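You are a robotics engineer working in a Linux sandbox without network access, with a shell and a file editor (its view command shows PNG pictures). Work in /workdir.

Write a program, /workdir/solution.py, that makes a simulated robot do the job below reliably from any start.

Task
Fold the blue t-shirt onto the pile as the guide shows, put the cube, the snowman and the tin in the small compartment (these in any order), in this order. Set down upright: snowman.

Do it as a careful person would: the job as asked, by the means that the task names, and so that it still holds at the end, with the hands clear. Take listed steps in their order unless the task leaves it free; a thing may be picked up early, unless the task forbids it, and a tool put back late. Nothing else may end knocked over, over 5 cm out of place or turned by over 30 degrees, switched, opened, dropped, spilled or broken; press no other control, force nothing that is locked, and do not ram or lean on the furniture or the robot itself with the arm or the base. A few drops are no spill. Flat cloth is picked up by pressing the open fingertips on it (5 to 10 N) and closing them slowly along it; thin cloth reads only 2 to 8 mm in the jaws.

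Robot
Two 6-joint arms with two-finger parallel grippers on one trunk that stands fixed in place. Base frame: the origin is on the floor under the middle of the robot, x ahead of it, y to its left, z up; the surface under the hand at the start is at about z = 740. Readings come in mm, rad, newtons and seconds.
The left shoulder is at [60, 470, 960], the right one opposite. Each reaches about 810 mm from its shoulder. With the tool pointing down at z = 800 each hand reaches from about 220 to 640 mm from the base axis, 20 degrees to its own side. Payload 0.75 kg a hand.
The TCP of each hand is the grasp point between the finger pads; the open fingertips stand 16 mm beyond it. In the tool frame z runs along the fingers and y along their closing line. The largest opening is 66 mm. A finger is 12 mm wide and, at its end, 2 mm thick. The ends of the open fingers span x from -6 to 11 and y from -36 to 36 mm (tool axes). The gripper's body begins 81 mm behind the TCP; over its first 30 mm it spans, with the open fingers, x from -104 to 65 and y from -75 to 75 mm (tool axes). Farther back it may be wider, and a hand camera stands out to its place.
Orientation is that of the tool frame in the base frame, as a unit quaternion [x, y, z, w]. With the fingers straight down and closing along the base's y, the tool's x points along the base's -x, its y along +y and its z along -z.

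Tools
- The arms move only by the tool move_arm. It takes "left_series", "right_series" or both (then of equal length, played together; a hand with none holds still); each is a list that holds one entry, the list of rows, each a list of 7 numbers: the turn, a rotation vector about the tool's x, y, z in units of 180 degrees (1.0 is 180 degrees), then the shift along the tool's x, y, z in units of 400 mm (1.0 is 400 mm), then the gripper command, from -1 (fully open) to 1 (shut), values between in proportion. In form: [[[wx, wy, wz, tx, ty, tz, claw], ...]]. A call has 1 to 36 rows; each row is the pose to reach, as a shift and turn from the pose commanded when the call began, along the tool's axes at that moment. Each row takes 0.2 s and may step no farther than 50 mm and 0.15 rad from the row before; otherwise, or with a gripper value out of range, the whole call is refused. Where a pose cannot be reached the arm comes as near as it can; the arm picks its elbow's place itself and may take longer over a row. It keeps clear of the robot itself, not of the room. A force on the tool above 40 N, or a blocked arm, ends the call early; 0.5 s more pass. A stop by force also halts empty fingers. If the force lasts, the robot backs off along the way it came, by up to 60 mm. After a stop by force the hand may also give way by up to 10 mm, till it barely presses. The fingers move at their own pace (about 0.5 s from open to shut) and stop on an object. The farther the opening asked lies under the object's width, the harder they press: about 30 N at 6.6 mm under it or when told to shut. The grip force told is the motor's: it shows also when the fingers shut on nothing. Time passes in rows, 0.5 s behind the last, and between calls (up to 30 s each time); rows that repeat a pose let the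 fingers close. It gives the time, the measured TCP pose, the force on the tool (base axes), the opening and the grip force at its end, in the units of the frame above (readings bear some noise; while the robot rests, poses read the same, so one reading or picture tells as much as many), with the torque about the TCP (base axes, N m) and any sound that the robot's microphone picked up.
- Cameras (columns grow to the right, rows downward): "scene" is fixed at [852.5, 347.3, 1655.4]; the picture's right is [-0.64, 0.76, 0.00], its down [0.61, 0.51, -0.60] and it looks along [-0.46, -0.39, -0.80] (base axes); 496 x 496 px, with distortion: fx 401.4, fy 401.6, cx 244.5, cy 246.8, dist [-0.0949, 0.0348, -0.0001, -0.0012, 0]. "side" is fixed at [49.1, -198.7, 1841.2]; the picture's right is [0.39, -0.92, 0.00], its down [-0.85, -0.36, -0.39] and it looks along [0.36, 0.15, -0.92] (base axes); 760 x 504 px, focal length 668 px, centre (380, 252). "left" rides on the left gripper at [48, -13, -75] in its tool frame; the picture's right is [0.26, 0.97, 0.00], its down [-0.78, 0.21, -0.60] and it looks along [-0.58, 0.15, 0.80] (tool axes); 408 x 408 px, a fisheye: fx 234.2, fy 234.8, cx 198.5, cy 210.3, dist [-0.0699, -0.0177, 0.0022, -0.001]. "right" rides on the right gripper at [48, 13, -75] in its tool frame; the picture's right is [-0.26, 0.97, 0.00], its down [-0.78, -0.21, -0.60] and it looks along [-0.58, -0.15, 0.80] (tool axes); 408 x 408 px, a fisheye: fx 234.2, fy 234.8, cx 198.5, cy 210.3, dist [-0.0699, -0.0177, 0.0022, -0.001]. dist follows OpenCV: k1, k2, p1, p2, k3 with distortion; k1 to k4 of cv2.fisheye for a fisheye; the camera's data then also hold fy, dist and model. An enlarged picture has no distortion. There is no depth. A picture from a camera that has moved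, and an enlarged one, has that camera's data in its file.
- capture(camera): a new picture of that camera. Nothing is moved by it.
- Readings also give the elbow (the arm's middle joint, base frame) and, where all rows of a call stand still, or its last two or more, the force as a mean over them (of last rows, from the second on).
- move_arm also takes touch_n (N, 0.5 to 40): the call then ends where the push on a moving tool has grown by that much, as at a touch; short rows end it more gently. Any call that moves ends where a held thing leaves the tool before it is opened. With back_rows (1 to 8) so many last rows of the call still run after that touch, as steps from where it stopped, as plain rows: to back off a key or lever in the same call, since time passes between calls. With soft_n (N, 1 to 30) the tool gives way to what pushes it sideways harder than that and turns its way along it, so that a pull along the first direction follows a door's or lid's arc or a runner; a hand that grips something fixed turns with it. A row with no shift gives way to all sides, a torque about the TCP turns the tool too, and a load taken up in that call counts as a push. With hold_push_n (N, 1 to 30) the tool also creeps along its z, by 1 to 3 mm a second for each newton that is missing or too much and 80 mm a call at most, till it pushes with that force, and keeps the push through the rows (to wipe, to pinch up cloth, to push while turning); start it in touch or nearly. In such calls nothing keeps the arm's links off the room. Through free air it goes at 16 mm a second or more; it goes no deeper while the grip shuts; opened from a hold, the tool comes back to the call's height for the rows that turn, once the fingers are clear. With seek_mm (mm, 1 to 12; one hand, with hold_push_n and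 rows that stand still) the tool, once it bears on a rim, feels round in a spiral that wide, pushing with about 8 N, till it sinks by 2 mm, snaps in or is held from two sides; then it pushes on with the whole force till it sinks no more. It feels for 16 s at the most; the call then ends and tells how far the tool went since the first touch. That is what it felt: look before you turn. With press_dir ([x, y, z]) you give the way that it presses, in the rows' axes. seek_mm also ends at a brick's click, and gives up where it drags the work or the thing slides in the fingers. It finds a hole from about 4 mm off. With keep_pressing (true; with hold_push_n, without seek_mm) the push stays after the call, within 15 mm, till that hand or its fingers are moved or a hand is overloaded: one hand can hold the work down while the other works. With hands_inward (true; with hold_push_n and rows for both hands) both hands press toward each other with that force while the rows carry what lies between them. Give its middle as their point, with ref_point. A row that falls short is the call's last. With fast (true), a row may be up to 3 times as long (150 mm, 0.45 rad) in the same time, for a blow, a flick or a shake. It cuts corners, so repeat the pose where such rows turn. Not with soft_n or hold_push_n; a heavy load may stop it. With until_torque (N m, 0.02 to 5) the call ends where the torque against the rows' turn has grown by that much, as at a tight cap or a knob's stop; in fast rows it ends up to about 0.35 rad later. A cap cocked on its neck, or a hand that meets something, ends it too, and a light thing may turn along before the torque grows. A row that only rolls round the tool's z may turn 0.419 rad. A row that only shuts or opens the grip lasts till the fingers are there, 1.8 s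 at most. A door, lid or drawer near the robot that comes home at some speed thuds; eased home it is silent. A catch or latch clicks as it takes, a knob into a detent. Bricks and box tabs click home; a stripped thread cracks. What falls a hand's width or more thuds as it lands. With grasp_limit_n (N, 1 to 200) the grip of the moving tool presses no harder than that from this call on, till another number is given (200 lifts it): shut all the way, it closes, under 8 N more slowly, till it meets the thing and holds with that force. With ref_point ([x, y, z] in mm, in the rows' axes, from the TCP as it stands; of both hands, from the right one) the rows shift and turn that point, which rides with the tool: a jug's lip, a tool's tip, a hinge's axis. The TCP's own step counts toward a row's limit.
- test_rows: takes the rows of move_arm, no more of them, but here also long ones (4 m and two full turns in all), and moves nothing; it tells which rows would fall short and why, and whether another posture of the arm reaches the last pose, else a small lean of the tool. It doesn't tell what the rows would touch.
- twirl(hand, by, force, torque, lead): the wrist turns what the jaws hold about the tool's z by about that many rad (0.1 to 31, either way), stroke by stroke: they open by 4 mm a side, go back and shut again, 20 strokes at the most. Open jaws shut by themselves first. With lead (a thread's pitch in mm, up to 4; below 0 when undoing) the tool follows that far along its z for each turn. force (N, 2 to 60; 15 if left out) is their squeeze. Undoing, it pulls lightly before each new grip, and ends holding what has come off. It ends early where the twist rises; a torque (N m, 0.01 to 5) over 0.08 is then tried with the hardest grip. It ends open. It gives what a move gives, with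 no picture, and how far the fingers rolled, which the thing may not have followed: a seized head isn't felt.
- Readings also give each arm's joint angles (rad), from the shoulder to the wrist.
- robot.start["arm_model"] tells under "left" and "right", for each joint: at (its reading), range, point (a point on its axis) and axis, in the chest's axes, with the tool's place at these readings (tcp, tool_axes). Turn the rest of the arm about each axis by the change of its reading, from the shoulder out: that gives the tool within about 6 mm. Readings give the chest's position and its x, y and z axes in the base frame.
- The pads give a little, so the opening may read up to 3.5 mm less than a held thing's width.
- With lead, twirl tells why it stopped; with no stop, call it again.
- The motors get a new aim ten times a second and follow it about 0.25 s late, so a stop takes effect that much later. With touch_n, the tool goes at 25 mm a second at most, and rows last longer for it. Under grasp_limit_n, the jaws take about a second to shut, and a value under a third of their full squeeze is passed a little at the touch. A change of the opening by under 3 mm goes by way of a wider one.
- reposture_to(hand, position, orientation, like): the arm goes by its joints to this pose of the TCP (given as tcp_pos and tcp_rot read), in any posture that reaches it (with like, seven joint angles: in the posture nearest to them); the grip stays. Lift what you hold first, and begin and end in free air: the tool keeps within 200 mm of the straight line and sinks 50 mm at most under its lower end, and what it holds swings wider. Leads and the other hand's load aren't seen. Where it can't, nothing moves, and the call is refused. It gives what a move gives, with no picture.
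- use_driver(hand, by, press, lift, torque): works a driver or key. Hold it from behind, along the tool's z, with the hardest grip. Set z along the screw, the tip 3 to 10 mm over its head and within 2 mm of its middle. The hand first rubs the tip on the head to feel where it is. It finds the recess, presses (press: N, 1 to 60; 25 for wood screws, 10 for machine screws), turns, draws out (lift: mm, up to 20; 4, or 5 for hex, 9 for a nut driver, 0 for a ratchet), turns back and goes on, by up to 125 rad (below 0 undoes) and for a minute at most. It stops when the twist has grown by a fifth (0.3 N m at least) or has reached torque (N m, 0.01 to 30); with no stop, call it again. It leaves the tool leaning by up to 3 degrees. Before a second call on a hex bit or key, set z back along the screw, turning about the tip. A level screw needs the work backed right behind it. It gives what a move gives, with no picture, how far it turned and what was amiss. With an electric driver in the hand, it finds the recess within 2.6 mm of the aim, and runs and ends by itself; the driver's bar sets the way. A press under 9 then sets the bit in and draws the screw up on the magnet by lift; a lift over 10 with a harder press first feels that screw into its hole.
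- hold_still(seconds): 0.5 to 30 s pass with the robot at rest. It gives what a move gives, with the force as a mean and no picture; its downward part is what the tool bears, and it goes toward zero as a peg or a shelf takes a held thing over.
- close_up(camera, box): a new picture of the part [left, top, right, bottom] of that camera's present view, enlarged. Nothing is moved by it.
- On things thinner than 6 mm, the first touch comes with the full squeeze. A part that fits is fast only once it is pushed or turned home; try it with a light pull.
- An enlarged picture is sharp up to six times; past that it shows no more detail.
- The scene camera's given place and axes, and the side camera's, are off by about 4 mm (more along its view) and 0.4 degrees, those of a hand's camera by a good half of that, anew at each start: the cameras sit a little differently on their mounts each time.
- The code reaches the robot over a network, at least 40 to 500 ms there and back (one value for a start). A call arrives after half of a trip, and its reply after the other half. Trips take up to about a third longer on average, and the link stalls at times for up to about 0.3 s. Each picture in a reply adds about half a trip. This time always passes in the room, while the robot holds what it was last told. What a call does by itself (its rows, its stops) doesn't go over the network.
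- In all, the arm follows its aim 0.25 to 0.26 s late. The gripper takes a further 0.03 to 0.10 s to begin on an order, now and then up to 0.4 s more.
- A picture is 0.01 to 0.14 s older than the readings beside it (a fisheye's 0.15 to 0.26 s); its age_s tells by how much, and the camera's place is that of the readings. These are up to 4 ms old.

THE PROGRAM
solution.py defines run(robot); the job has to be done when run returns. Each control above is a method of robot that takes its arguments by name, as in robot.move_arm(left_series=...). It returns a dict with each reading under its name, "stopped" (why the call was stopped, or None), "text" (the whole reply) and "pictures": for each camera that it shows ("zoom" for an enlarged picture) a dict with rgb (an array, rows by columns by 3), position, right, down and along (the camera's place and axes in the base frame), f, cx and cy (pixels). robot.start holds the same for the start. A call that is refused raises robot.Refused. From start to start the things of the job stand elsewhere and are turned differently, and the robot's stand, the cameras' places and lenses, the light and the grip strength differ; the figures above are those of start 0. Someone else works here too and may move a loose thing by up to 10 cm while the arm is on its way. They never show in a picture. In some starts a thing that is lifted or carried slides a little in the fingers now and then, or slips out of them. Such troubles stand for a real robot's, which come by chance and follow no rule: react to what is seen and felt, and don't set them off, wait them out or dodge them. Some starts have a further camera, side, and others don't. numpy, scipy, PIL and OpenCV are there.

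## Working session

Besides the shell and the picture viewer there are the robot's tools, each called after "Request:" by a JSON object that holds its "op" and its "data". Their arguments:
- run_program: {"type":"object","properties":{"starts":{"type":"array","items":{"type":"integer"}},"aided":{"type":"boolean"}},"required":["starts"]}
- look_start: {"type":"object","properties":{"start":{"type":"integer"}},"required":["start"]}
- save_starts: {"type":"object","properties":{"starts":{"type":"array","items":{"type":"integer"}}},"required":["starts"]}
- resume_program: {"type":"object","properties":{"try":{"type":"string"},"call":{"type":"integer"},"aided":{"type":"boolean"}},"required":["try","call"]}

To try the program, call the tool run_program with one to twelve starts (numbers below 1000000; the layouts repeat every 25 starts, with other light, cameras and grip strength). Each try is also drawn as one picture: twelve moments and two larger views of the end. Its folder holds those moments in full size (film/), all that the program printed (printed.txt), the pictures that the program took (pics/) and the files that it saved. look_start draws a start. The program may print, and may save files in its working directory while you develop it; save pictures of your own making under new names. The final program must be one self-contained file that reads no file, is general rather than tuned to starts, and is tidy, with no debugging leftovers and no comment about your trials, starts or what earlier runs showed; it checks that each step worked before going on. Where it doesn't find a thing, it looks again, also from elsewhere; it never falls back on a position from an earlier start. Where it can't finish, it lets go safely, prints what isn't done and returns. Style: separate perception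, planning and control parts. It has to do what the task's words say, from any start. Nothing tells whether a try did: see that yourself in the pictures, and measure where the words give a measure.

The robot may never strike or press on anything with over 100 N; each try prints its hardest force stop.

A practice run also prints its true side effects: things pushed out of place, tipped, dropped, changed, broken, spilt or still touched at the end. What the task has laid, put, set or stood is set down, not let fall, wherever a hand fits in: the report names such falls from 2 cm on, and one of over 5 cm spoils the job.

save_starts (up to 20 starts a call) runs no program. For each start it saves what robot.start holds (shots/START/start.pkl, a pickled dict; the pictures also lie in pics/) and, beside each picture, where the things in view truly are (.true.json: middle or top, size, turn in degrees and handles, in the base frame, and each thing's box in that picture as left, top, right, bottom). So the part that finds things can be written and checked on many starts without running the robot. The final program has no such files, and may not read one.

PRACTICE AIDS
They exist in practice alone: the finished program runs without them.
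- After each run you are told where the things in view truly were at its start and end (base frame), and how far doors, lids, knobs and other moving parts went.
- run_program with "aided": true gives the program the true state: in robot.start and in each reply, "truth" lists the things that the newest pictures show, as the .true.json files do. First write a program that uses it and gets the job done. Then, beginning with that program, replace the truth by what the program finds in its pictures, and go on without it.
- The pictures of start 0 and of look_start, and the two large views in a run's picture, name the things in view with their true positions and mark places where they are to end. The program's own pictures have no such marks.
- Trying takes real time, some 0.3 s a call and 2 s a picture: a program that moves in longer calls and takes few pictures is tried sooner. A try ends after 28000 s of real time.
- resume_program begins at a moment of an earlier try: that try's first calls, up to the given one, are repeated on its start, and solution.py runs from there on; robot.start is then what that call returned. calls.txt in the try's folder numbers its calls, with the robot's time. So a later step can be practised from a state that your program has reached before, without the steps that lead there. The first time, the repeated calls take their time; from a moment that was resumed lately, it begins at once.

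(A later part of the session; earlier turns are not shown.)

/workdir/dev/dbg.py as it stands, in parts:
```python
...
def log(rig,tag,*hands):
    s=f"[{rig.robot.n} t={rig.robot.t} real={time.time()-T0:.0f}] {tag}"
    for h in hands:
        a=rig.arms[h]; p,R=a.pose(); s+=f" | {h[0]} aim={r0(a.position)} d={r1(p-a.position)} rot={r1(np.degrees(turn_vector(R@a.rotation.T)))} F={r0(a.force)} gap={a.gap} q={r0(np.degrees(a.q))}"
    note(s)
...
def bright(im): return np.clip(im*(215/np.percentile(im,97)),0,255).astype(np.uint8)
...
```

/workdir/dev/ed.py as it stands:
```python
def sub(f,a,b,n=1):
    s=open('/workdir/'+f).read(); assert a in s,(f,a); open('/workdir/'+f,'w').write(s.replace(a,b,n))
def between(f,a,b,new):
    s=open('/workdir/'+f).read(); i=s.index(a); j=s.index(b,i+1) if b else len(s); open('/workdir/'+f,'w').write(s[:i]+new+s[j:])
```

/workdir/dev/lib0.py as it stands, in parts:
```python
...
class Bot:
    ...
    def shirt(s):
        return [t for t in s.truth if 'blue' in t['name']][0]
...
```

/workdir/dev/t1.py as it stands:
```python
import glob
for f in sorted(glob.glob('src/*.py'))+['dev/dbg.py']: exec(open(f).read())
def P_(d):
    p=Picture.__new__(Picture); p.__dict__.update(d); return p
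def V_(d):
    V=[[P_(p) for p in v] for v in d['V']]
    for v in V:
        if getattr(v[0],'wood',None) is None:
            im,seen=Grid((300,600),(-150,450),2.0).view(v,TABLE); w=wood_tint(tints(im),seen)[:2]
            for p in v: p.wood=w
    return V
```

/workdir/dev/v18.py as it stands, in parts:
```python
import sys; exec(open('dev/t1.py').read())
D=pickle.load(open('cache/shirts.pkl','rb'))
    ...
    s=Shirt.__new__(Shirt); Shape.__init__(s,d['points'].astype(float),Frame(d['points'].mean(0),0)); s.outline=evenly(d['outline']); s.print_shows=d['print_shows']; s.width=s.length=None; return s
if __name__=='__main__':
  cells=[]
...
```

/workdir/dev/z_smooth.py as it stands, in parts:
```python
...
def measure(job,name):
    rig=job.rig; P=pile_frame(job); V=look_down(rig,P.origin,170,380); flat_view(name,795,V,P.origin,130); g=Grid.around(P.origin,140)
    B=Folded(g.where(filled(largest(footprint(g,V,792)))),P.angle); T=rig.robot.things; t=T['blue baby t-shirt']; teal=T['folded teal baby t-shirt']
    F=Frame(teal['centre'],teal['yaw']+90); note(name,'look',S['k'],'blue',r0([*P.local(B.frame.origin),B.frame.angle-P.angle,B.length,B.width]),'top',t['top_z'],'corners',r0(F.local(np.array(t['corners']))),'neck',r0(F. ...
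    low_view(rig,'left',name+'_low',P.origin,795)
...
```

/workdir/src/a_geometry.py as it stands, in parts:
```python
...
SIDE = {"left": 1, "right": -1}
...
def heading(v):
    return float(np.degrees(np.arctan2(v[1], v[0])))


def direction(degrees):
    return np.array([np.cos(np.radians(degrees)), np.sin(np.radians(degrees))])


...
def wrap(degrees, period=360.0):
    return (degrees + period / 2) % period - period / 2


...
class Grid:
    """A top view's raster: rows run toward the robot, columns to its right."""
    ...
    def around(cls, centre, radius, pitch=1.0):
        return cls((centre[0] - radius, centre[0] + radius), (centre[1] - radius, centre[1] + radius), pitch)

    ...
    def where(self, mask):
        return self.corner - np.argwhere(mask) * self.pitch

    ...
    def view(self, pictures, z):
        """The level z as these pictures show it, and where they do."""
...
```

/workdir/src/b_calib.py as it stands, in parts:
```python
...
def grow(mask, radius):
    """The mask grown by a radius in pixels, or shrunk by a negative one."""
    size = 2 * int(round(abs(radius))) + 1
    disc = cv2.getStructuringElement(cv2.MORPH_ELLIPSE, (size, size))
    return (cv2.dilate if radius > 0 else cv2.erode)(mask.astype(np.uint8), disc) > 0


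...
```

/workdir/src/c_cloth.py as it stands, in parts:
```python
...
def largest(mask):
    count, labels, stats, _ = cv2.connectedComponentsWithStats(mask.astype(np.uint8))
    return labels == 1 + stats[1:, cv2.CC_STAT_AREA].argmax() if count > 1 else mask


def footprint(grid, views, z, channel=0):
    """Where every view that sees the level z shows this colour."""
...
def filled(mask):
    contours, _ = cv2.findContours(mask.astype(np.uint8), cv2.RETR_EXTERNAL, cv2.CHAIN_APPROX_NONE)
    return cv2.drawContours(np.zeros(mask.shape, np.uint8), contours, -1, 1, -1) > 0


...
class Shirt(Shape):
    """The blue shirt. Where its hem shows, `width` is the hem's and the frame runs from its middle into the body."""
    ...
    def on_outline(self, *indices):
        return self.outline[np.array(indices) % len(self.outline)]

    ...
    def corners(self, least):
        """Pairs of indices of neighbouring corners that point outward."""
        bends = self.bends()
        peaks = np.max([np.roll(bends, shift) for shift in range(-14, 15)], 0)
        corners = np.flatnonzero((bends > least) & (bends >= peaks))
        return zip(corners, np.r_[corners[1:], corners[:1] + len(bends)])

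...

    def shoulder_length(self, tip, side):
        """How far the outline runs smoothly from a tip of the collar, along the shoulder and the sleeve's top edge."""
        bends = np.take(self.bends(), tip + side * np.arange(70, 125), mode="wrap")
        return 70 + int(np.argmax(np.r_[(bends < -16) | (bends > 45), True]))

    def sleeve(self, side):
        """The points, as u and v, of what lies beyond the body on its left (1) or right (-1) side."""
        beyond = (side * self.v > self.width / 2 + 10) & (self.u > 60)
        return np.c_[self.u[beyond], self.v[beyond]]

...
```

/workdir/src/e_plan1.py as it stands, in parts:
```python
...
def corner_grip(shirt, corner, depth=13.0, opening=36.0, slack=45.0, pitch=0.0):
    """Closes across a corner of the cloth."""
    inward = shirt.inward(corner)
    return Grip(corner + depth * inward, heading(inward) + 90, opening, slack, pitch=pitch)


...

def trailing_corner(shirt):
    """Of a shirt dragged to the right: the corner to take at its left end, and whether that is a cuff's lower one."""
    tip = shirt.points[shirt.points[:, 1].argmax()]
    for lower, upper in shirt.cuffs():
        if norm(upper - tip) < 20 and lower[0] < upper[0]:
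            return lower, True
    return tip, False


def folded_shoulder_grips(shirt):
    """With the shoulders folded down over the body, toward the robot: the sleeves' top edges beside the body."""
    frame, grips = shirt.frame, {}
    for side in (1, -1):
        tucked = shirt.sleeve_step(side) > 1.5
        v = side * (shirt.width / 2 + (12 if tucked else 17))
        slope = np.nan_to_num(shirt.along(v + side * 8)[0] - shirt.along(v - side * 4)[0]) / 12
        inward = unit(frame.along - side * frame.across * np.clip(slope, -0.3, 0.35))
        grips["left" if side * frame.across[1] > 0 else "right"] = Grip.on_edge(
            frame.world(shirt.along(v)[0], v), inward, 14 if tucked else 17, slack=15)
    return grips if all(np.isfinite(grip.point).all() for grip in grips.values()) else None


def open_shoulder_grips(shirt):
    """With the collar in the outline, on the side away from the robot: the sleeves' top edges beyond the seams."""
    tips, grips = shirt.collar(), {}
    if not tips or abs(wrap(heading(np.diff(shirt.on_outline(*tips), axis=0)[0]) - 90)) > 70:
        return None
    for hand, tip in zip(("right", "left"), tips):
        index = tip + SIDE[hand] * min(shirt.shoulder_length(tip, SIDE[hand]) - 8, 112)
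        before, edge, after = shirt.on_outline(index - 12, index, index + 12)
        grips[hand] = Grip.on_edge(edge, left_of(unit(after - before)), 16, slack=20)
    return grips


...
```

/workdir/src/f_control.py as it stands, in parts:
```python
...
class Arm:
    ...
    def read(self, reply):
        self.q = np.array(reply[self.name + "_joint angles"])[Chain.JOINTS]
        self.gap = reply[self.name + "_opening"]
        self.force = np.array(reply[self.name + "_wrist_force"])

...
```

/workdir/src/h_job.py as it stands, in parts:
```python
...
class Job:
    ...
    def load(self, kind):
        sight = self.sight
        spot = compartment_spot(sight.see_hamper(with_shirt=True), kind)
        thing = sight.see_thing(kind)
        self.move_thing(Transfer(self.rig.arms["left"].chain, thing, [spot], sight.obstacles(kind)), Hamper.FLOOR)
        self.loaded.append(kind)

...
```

View /workdir/tmp/m.png

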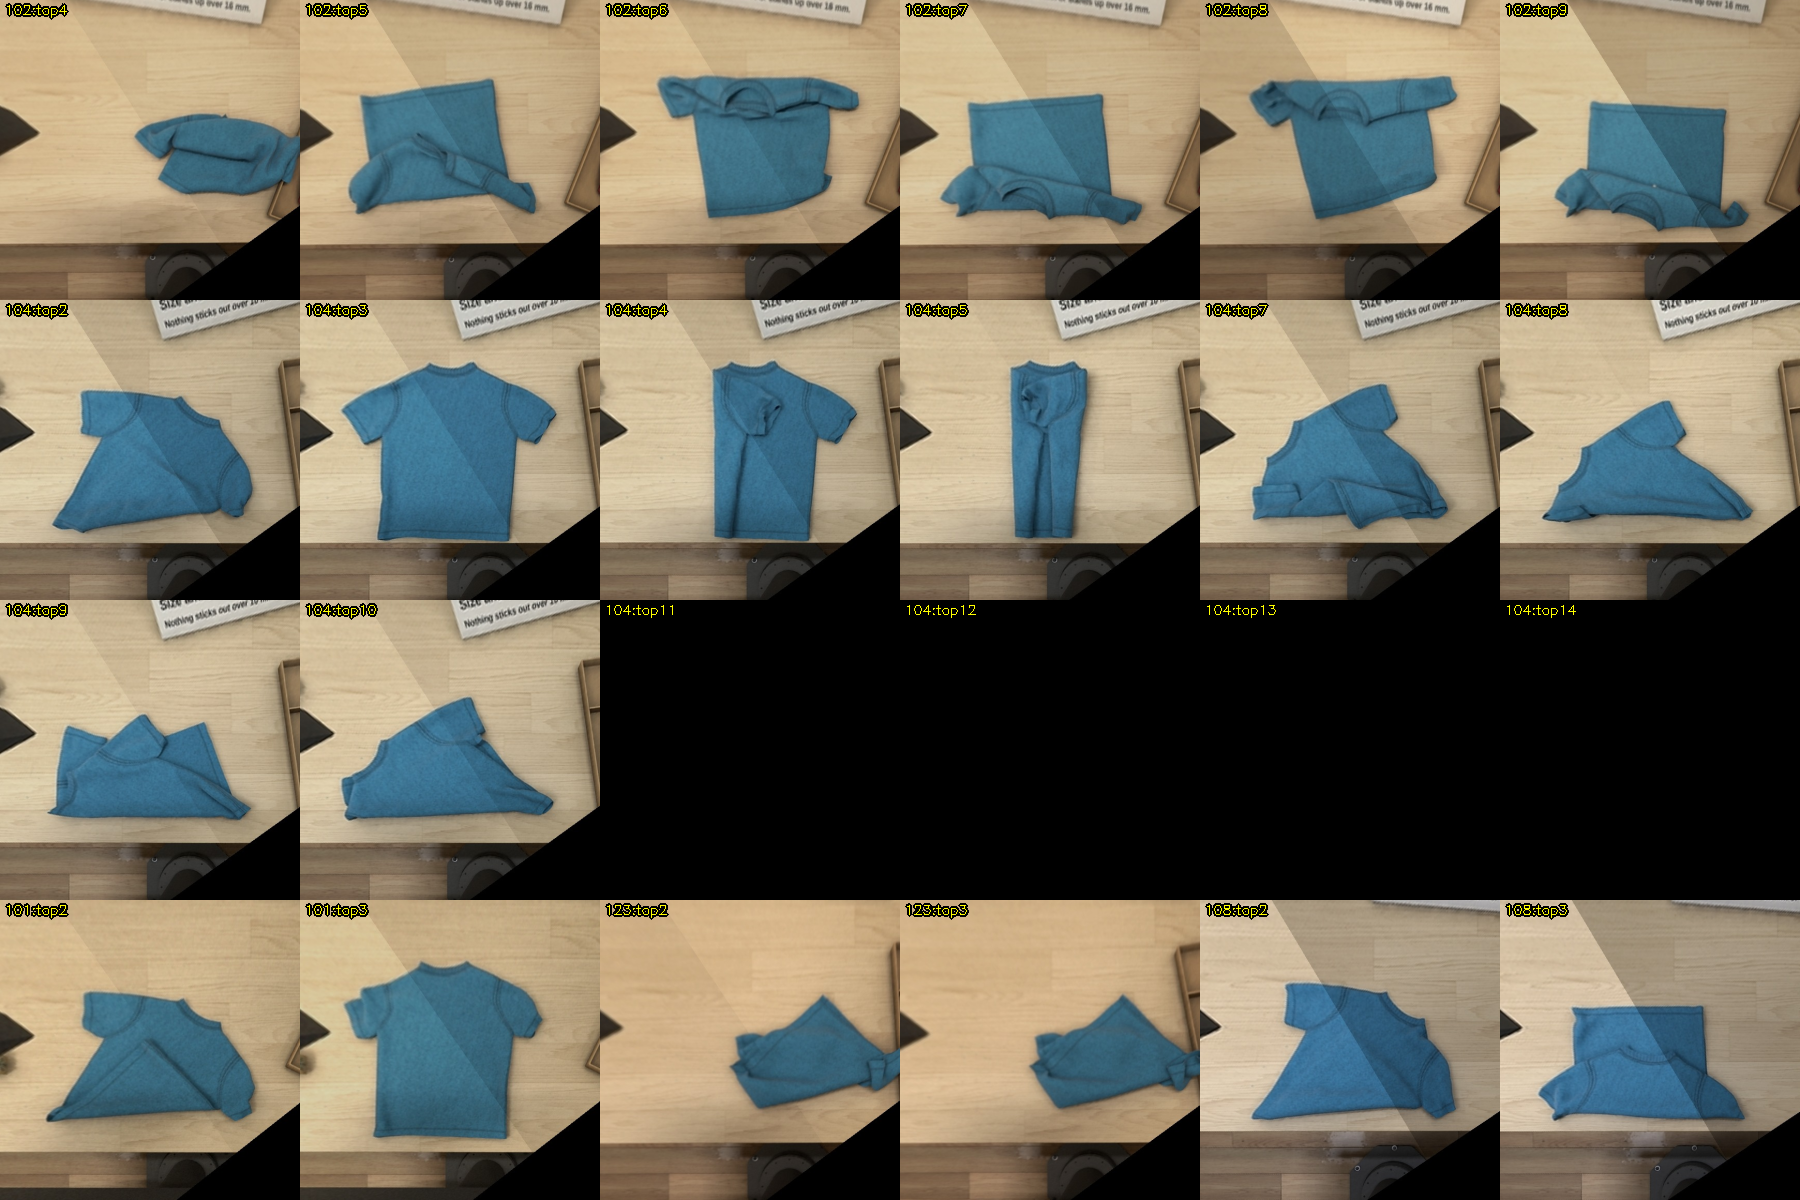

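```bash
cd /workdir
cat > dev/stereo.py <<'E'
exec(open('dev/t1.py').read())
import re
def heights(V,centre,z0,z1,rad=125):
    g=Grid.around(centre,rad,1.0); zs=np.arange(z0,z1,1.5); sc=[]
    for z in zs:
        ims=[]
        for v in V:
            im,seen=g.view(v,z); l=np.log(im.astype(np.float32).sum(-1)+10)
            ims.append(cv2.GaussianBlur(l,(0,0),1.3)-cv2.GaussianBlur(l,(0,0),5))
        a,b=ims; B=lambda x:cv2.GaussianBlur(x,(0,0),6)
        sc.append(B(a*b)/np.sqrt(B(a*a)*B(b*b)+1e-9))
    sc=np.array(sc,np.float32)
    # semi-global smoothing
    cost=1-sc; tot=np.zeros_like(cost); cost=cost[:,::3,::3]; tot=np.zeros_like(cost); P=0.05*np.minimum(np.abs(np.subtract.outer(np.arange(len(zs)),np.arange(len(zs)))),14)
    for ax in (1,2):
        for sg in (1,-1):
            c=np.moveaxis(cost,ax,0)[::sg]; t=np.moveaxis(tot,ax,0)[::sg]; L=c[0]
            for i in range(len(c)):
                L=c[i]+(L[None]+P[:,:,None]).min(1)-L.min(0); t[i]+=L
    H=zs[tot.argmin(0)]; return g,cv2.resize(H.astype(np.float32),g.shape[::-1],interpolation=cv2.INTER_LINEAR)
if __name__=='__main__':
    cells=[]
    for a in sys.argv[1:]:
        run,s,k,z0=a.split(':'); z0=float(z0); d=pickle.load(open(f'runs/{run}_start{s}/look{int(k):03d}.pkl','rb')); V=V_(d); t=d['things']['blue baby t-shirt']; c=np.array(t['centre'][:2])+d['offset'][:2]*0
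        g=Grid.around(c,200); c=g.where(filled(largest(footprint(g,V,z0+12)))).mean(0)
        g,H=heights(V,c,z0-12,z0+54); m=filled(largest(footprint(g,V,z0+12)))
        col=cv2.applyColorMap(np.clip((H-z0)*255/45,0,255).astype(np.uint8),cv2.COLORMAP_JET); col[~m]=255; h=H[grow(m,-8)]-z0
        im=np.hstack([bright(g.view(V[-1],z0+20)[0])[...,::-1],col]).copy()
        cv2.putText(im,f"{a} top{t['top_z']-z0:.0f} med{np.median(h):.0f} p99 {np.percentile(h,99):.0f}",(4,12),0,0.42,(0,0,0),1); cells.append(im)
    while len(cells)%3: cells.append(cells[0]*0)
    cv2.imwrite('tmp/m.png',np.vstack([np.hstack(cells[i:i+3]) for i in range(0,len(cells),3)]))
E
time python3 dev/stereo.py 018:100:23:740 018:100:29:784 018:100:30:784 018:110:41:740 018:110:47:784 018:110:48:784 019:116:33:740 019:116:39:784 019:116:40:784 019:100:23:740 019:112:29:740 019:103:27:740
```

```text
Traceback (most recent call last):
  File "/workdir/dev/stereo.py", line 31, in <module>
    cv2.imwrite('tmp/m.png',np.vstack([np.hstack(cells[i:i+3]) for i in range(0,len(cells),3)]))
                                       ~~~~~~~~~^^^^^^^^^^^^^^
ValueError: all the input array dimensions except for the concatenation axis must match exactly, but along dimension 0, the array at index 0 has size 250 and the array at index 2 has size 249

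real	0m17.952s
user	0m17.403s
sys	0m0.367s
```

View /workdir/tmp/m.png

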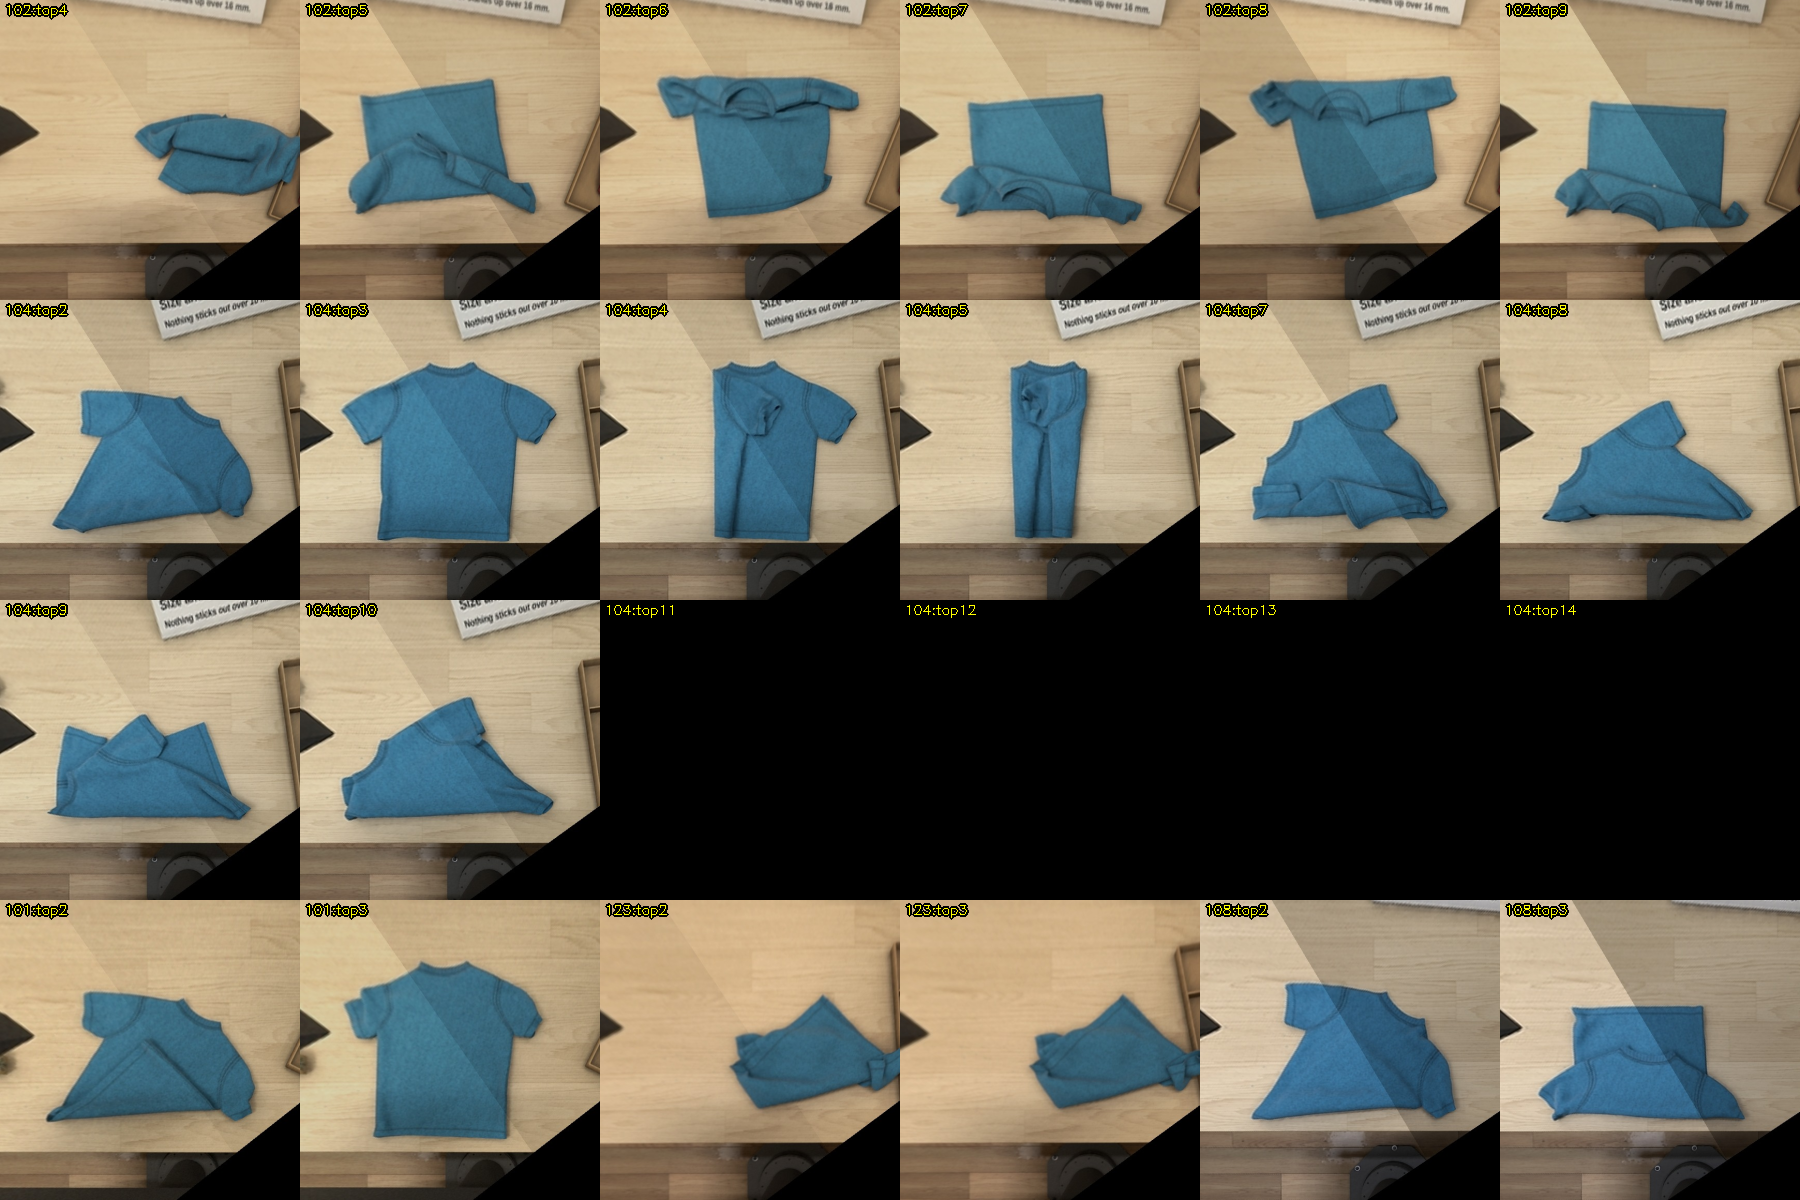

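```bash
cd /workdir; sed -i 's/c=g.where(filled(largest(footprint(g,V,z0+12)))).mean(0)/c=np.round(g.where(filled(largest(footprint(g,V,z0+12)))).mean(0))/' dev/stereo.py; python3 dev/stereo.py 018:100:23:740 018:100:29:784 018:100:30:784 018:110:41:740 018:110:47:784 018:110:48:784 019:116:33:740 019:116:39:784 019:116:40:784 019:100:23:740 019:112:29:740 019:103:27:740 && echo ok
```

```text
ok
```

View /workdir/tmp/m.png

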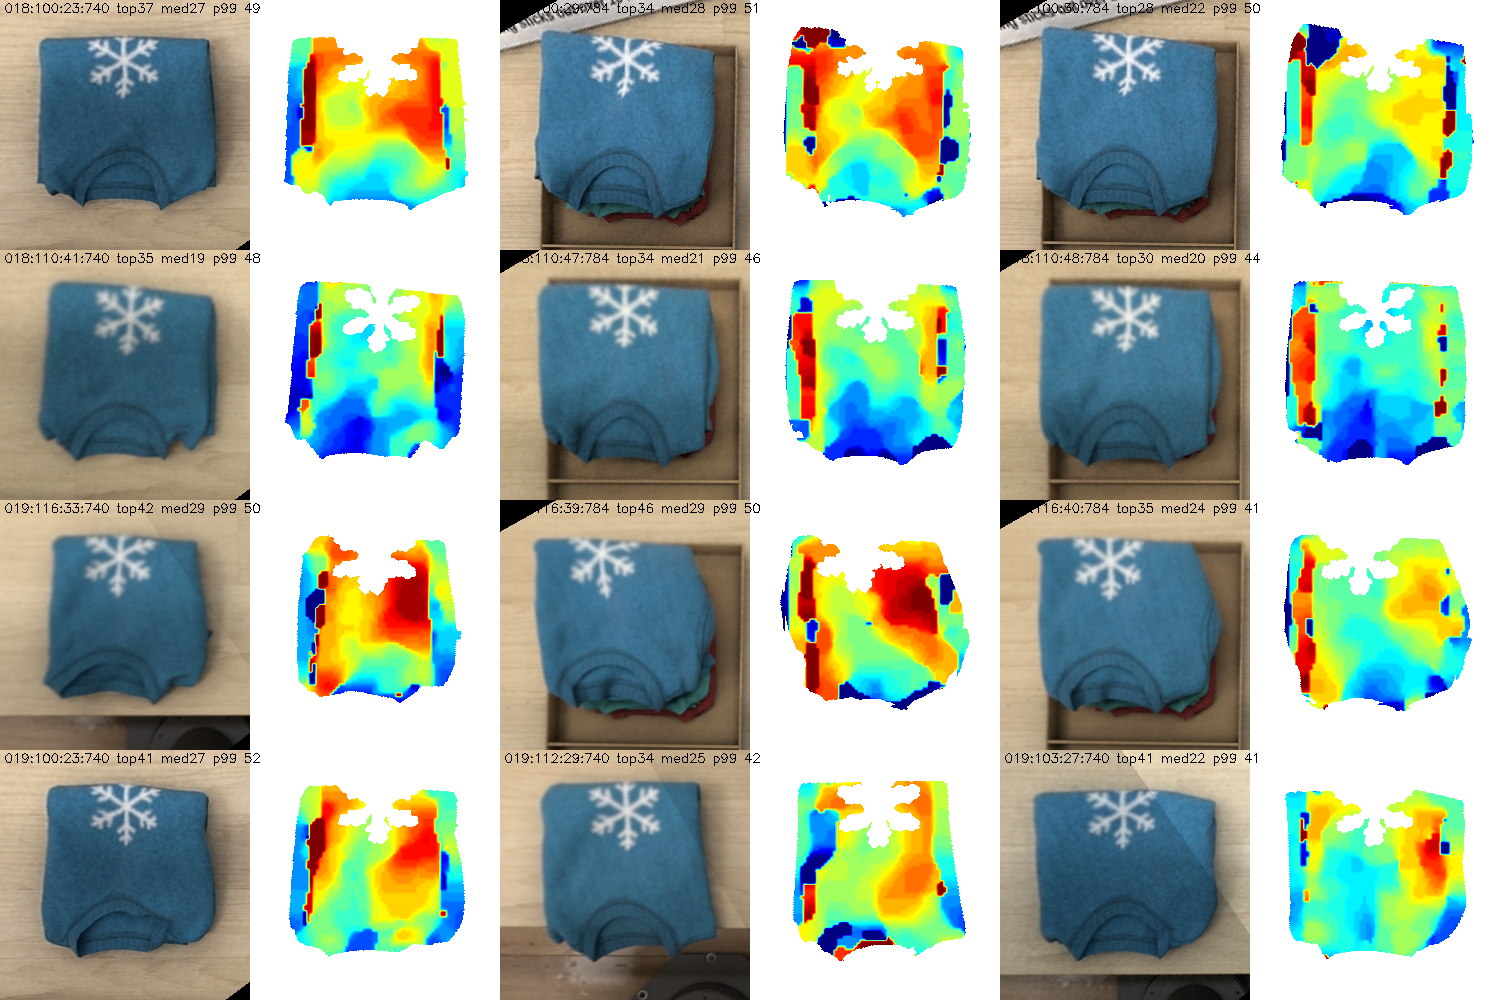

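```bash
cd /workdir; cat > /tmp/e.py <<'E'
exec(open('/workdir/dev/ed.py').read())
between('src/e_plan1.py','def trailing_corner','def folded_shoulder_grips','''def trailing_corner(shirt):
    """Of a shirt dragged to the right: where to take its left end, and whether a cuff or the hem lies flat there."""
    leftmost = shirt.outline[:, 1].max()
    for index in sorted((a for a, _ in shirt.corners(50)), key=lambda a: -shirt.outline[a, 0]):
        run, end = shirt.straight_run(index, 1, 95)
        before, corner, after = shirt.on_outline(index - 45, index, index + min(run, 55))
        bend = wrap(heading(after - corner) - heading(corner - before))
        if corner[1] > leftmost - 20 and 65 < bend < 122 and run > 38 and shirt.straight_run(index, -1, 60)[0] > 38:
            return shirt.on_outline(index + (0 if run > 85 else run if end > 0 else min(run - 20, 50)))[0], True
    return shirt.outline[shirt.outline[:, 1].argmax()], False


''')
between('src/c_cloth.py','    def shoulder_length','    def sleeve(self','''    def straight_run(self, index, sense, most, least=20):
        """How far the outline runs on from a corner before it bends again, and that bend."""
        bends = np.take(self.bends(), index + sense * np.arange(least, most + 12), mode="wrap")
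        first = int(np.argmax(np.r_[(bends < -20) | (bends > 36), True]))
        if first >= most - least:
            return most, 0.0
        sharpest = first + np.abs(bends[first:first + 12]).argmax()
        return least + sharpest, bends[sharpest]

''')
sub('src/e_plan1.py',"min(shirt.shoulder_length(tip, SIDE[hand]) - 8, 112)","(shirt.straight_run(tip, SIDE[hand], 126, 70)[0] - 14)")
E
python3 /tmp/e.py; cat > dev/drags.py <<'E'
exec(open('dev/t1.py').read())
import os
f='cache/drags.pkl'; C=pickle.load(open(f,'rb')) if os.path.exists(f) else {}
for run in sys.argv[1].split(','):
  for p in sorted(glob.glob(f'runs/{run}_start*/look*.pkl')):
    if p in C: continue
    d=pickle.load(open(p,'rb')); c,r,h,hands=d['look']; C[p]=None
    if h==330:
        V=V_(d); g=Grid.around(c,170)
        try: s=Shirt(g,V)
        except Trouble: continue
        C[p]=(s.points,s.outline,g,bright(g.view(V[0],745)[0]))
pickle.dump(C,open(f,'wb')); cells=[]
for p,v in C.items():
    if v is None or p[5:8] not in sys.argv[1]: continue
    s=Shirt.__new__(Shirt); s.points,s.outline,g,im=v; im=im[...,::-1].copy(); c,ok=trailing_corner(s)
    px=lambda p:(int(g.corner[1]-p[1]),int(g.corner[0]-p[0])); G_=corner_grip(s,c); d=direction(G_.closing)*18
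    cv2.line(im,px(G_.point-d),px(G_.point+d),(0,255,0) if ok else (0,0,255),3); im=cv2.resize(im[60:280,120:340],(170,170),interpolation=cv2.INTER_AREA)
    cv2.putText(im,p[6:8]+':'+p[14:-4].replace('/look',':'),(2,10),0,0.4,(0,0,0),1); cells.append(im)
while len(cells)%11: cells.append(cells[0]*0)
cv2.imwrite('tmp/m.png',np.vstack([np.hstack(cells[i:i+11]) for i in range(0,len(cells),11)]))
E
time python3 dev/drags.py 018,019
```

```text
real	0m14.836s
user	0m7.978s
sys	0m3.022s
```

View /workdir/tmp/m.png

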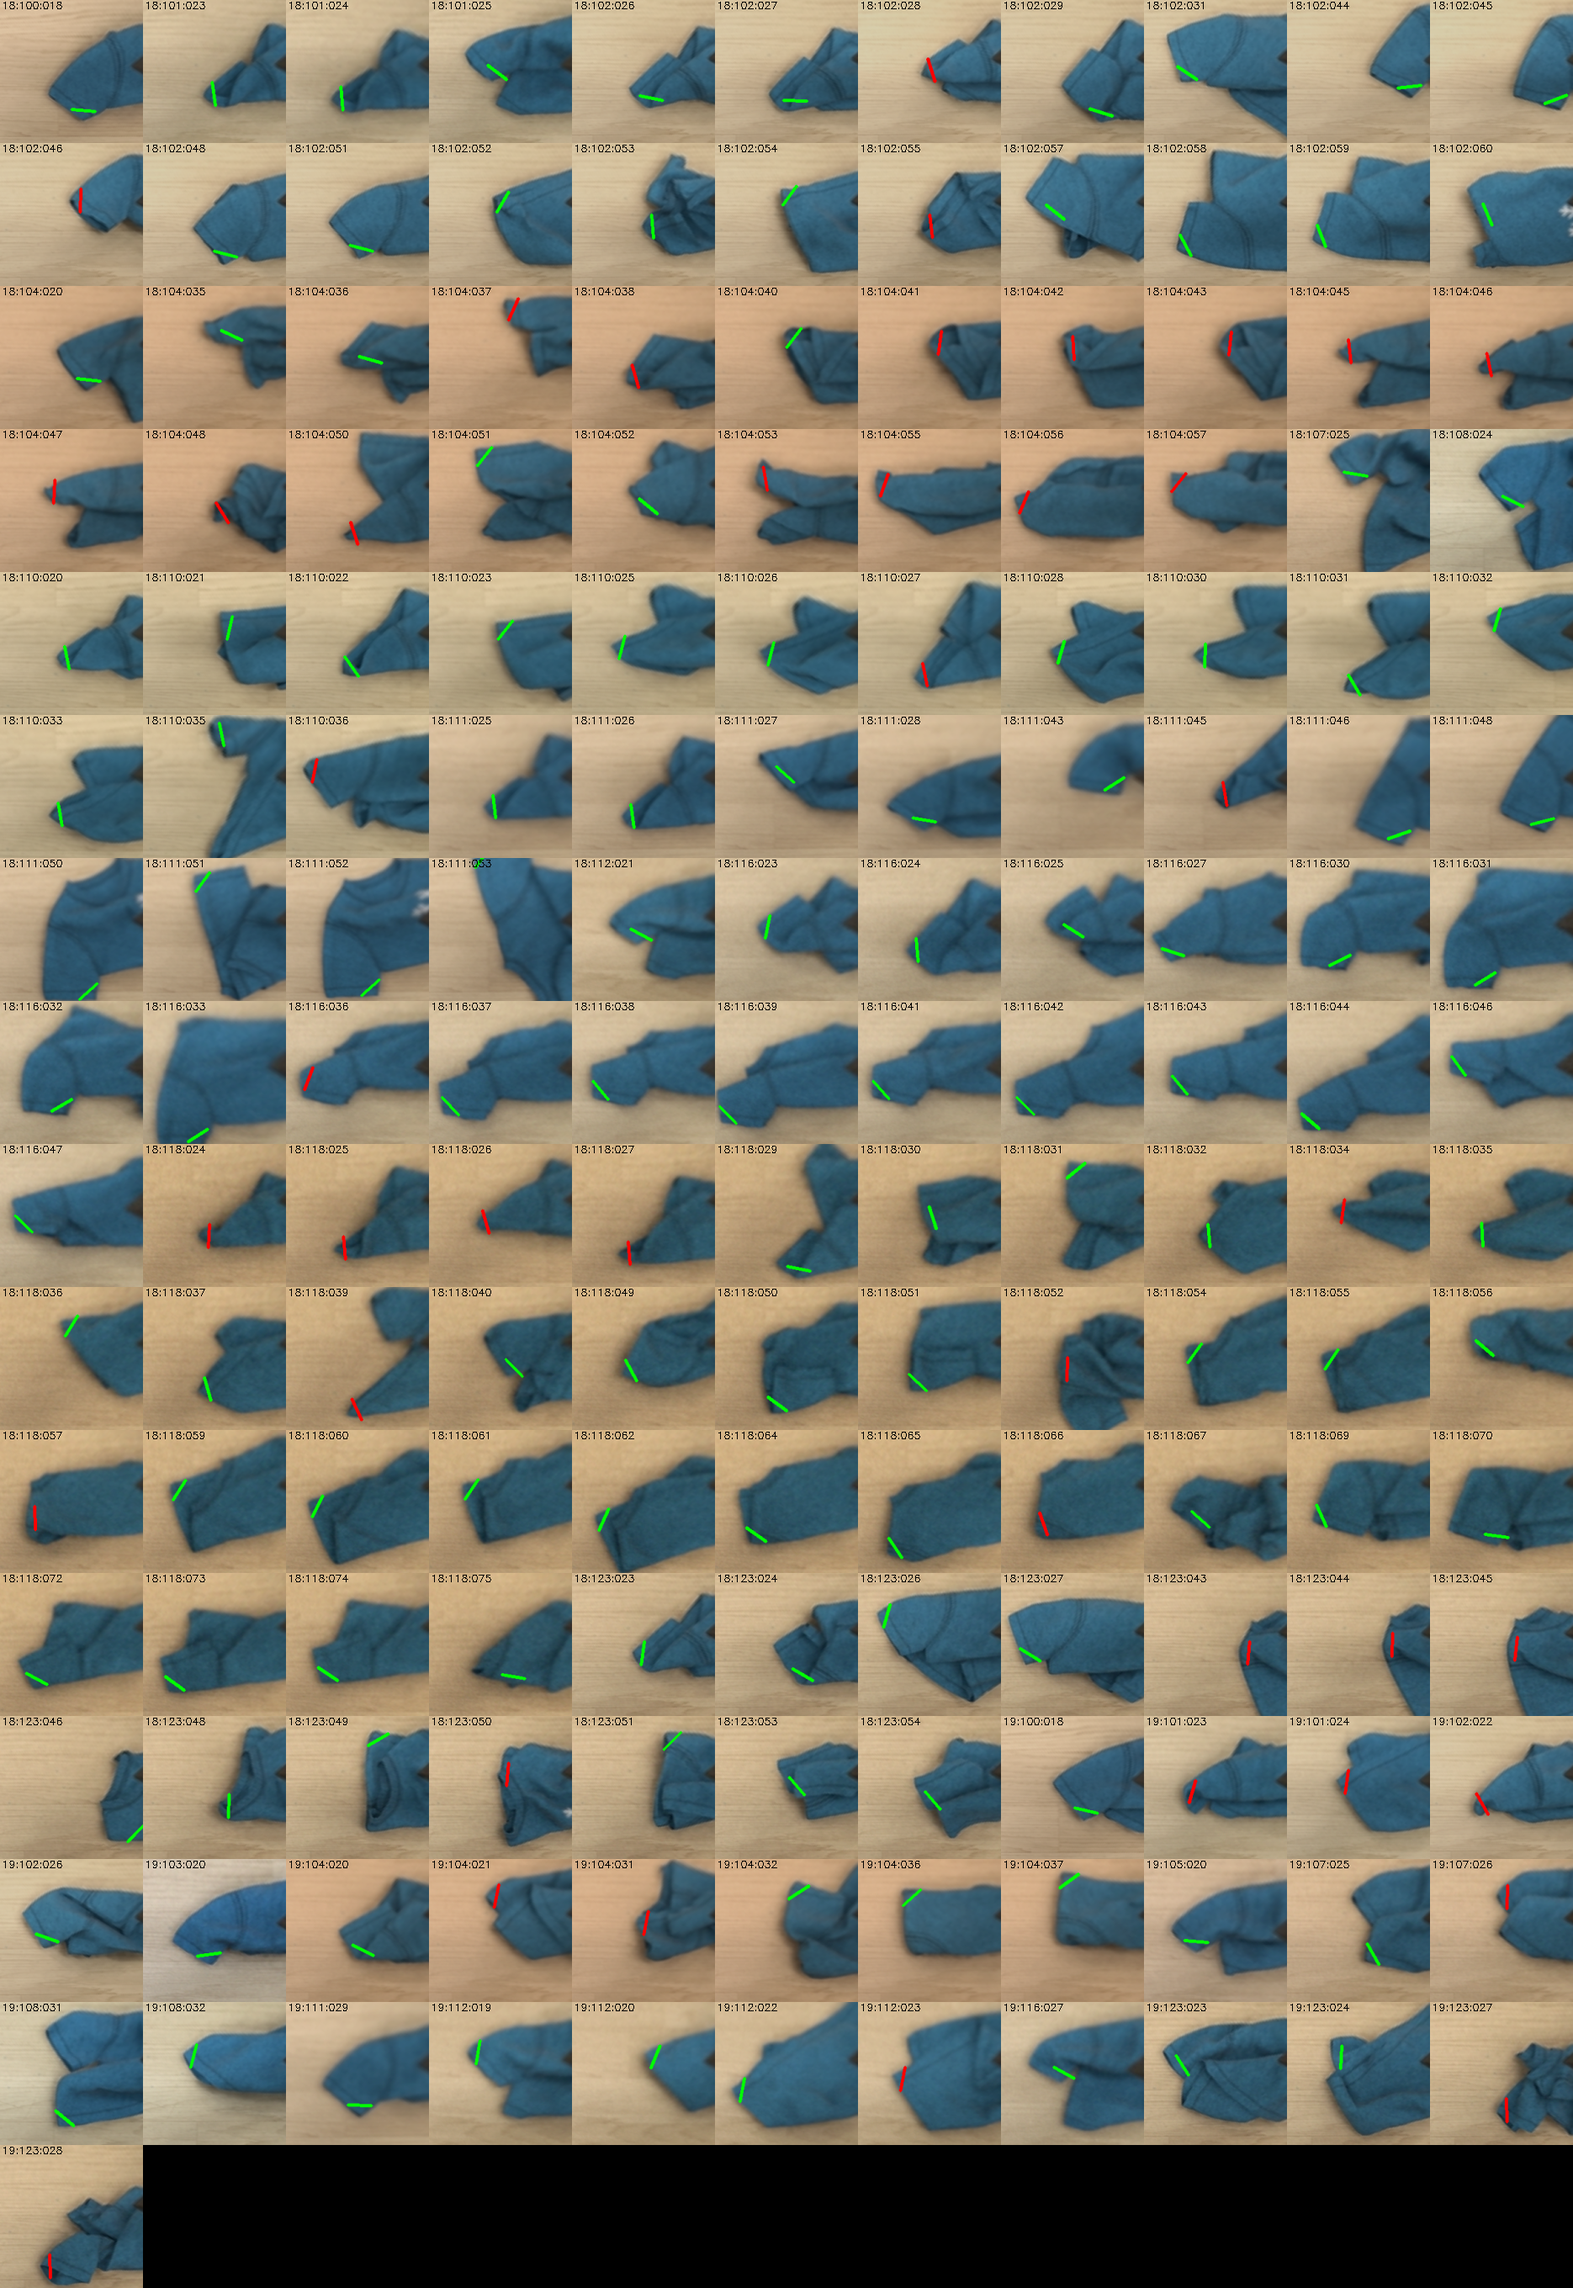

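```bash
cd /workdir; cat > /tmp/d.py <<'E'
exec(open('dev/t1.py').read())
C=pickle.load(open('cache/drags.pkl','rb'))
for lab,keys in (('flat','19:107:025 19:108:031 19:112:019 19:123:023 19:100:018 19:103:020 19:105:020 19:111:029 19:116:027 18:100:018 18:104:020 18:107:025 18:108:024 18:112:021 18:110:036 18:123:026 18:101:025 18:102:046'),('rolled','18:101:023 18:101:024 18:110:020 18:111:025 18:111:026 18:123:023 18:116:023 18:118:024 18:102:026 19:101:023 19:102:022 19:104:020 18:111:027'),('hem','18:110:021 18:110:023 18:110:025 18:110:030 19:101:024 19:108:032 19:112:020 19:112:022 19:104:021 19:107:026')):
  print(lab)
  for k in keys.split():
    r,s_,l=k.split(':'); s=Shirt.__new__(Shirt); s.points,s.outline,g,im=C[f'runs/0{r}_start{s_}/look{l}.pkl']; leftmost=s.outline[:,1].max(); o=k
    for index in sorted((a for a,_ in s.corners(40)),key=lambda a:-s.outline[a,0]):
        run,end=s.straight_run(index,1,95); b,c,a=s.on_outline(index-40,index,index+min(run,50))
        if c[1]>leftmost-25: o+=f" | dy{c[1]-leftmost:.0f} in{heading(c-b):.0f} bend{wrap(heading(a-c)-heading(c-b)):.0f} run{run}/{end:.0f} back{s.straight_run(index,-1,60)[0]}"
    print(o)
E
python3 /tmp/d.py
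```

```text
flat
19:107:025 | dy-1 in126 bend78 run59/-39 back60 | dy-18 in169 bend85 run101/76 back55
19:108:031 | dy-0 in129 bend79 run76/-89 back60 | dy-19 in-172 bend88 run95/0 back60
19:112:019 | dy-0 in129 bend89 run88/-85 back60
19:123:023 | dy-0 in127 bend87 run54/-42 back60
19:100:018 | dy0 in133 bend84 run71/59 back60
19:103:020 | dy0 in147 bend88 run67/56 back60
19:105:020 | dy0 in137 bend89 run50/52 back60
19:111:029 | dy0 in144 bend82 run72/57 back60
19:116:027 | dy-0 in152 bend87 run53/56 back60
18:100:018 | dy0 in146 bend84 run67/49 back60
18:104:020 | dy-1 in120 bend86 run80/58 back60
18:107:025 | dy-0 in129 bend86 run56/59 back60
18:108:024 | dy-0 in137 bend77 run73/63 back60
18:112:021 | dy0 in135 bend96 run53/51 back60
18:110:036 | dy-0 in122 bend90 run70/65 back60
18:123:026 | dy-0 in122 bend84 run95/0 back60
18:101:025 | dy-0 in128 bend92 run59/43 back60
18:102:046 | dy-1 in137 bend78 run74/41 back60
rolled
18:101:023 | dy-0 in139 bend114 run95/0 back60
18:101:024 | dy-0 in133 bend116 run95/0 back60
18:110:020 | dy-0 in136 bend116 run87/-25 back60
18:111:025 | dy0 in138 bend113 run95/0 back60
18:111:026 | dy-0 in139 bend110 run95/0 back60
18:123:023 | dy0 in132 bend98 run96/-39 back60
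18:116:023 | dy-0 in130 bend88 run95/0 back60
18:118:024 | dy0 in115 bend135 run95/0 back33
18:102:026 | dy0 in137 bend88 run42/38 back60
19:101:023 | dy-0 in129 bend72 run42/71 back60 | dy-15 in-156 bend97 run24/-82 back43
19:102:022 | dy-7 in171 bend130 run20/-50 back60
19:104:020 | dy-1 in123 bend88 run53/36 back60
18:111:027 | dy-1 in108 bend108 run78/-21 back60
hem
18:110:021 | dy-5 in95 bend88 run40/-29 back60 | dy-0 in176 bend49 run21/-21 back23
18:110:023 | dy-1 in100 bend89 run95/0 back60
18:110:025 | dy-0 in115 bend115 run95/0 back60
18:110:030 | dy-0 in121 bend119 run95/0 back60
19:101:024 | dy-16 in125 bend65 run29/-51 back60 | dy0 in146 bend65 run92/36 back31
19:108:032 | dy-1 in127 bend83 run95/0 back60
19:112:020 | dy-1 in116 bend92 run95/0 back60
19:112:022 | dy-0 in133 bend84 run95/0 back60
19:104:021 | dy-0 in122 bend84 run37/-51 back60 | dy-12 in-169 bend34 run95/0 back21
19:107:026 | dy-1 in129 bend75 run39/-51 back60 | dy-4 in167 bend65 run95/0 back32
```

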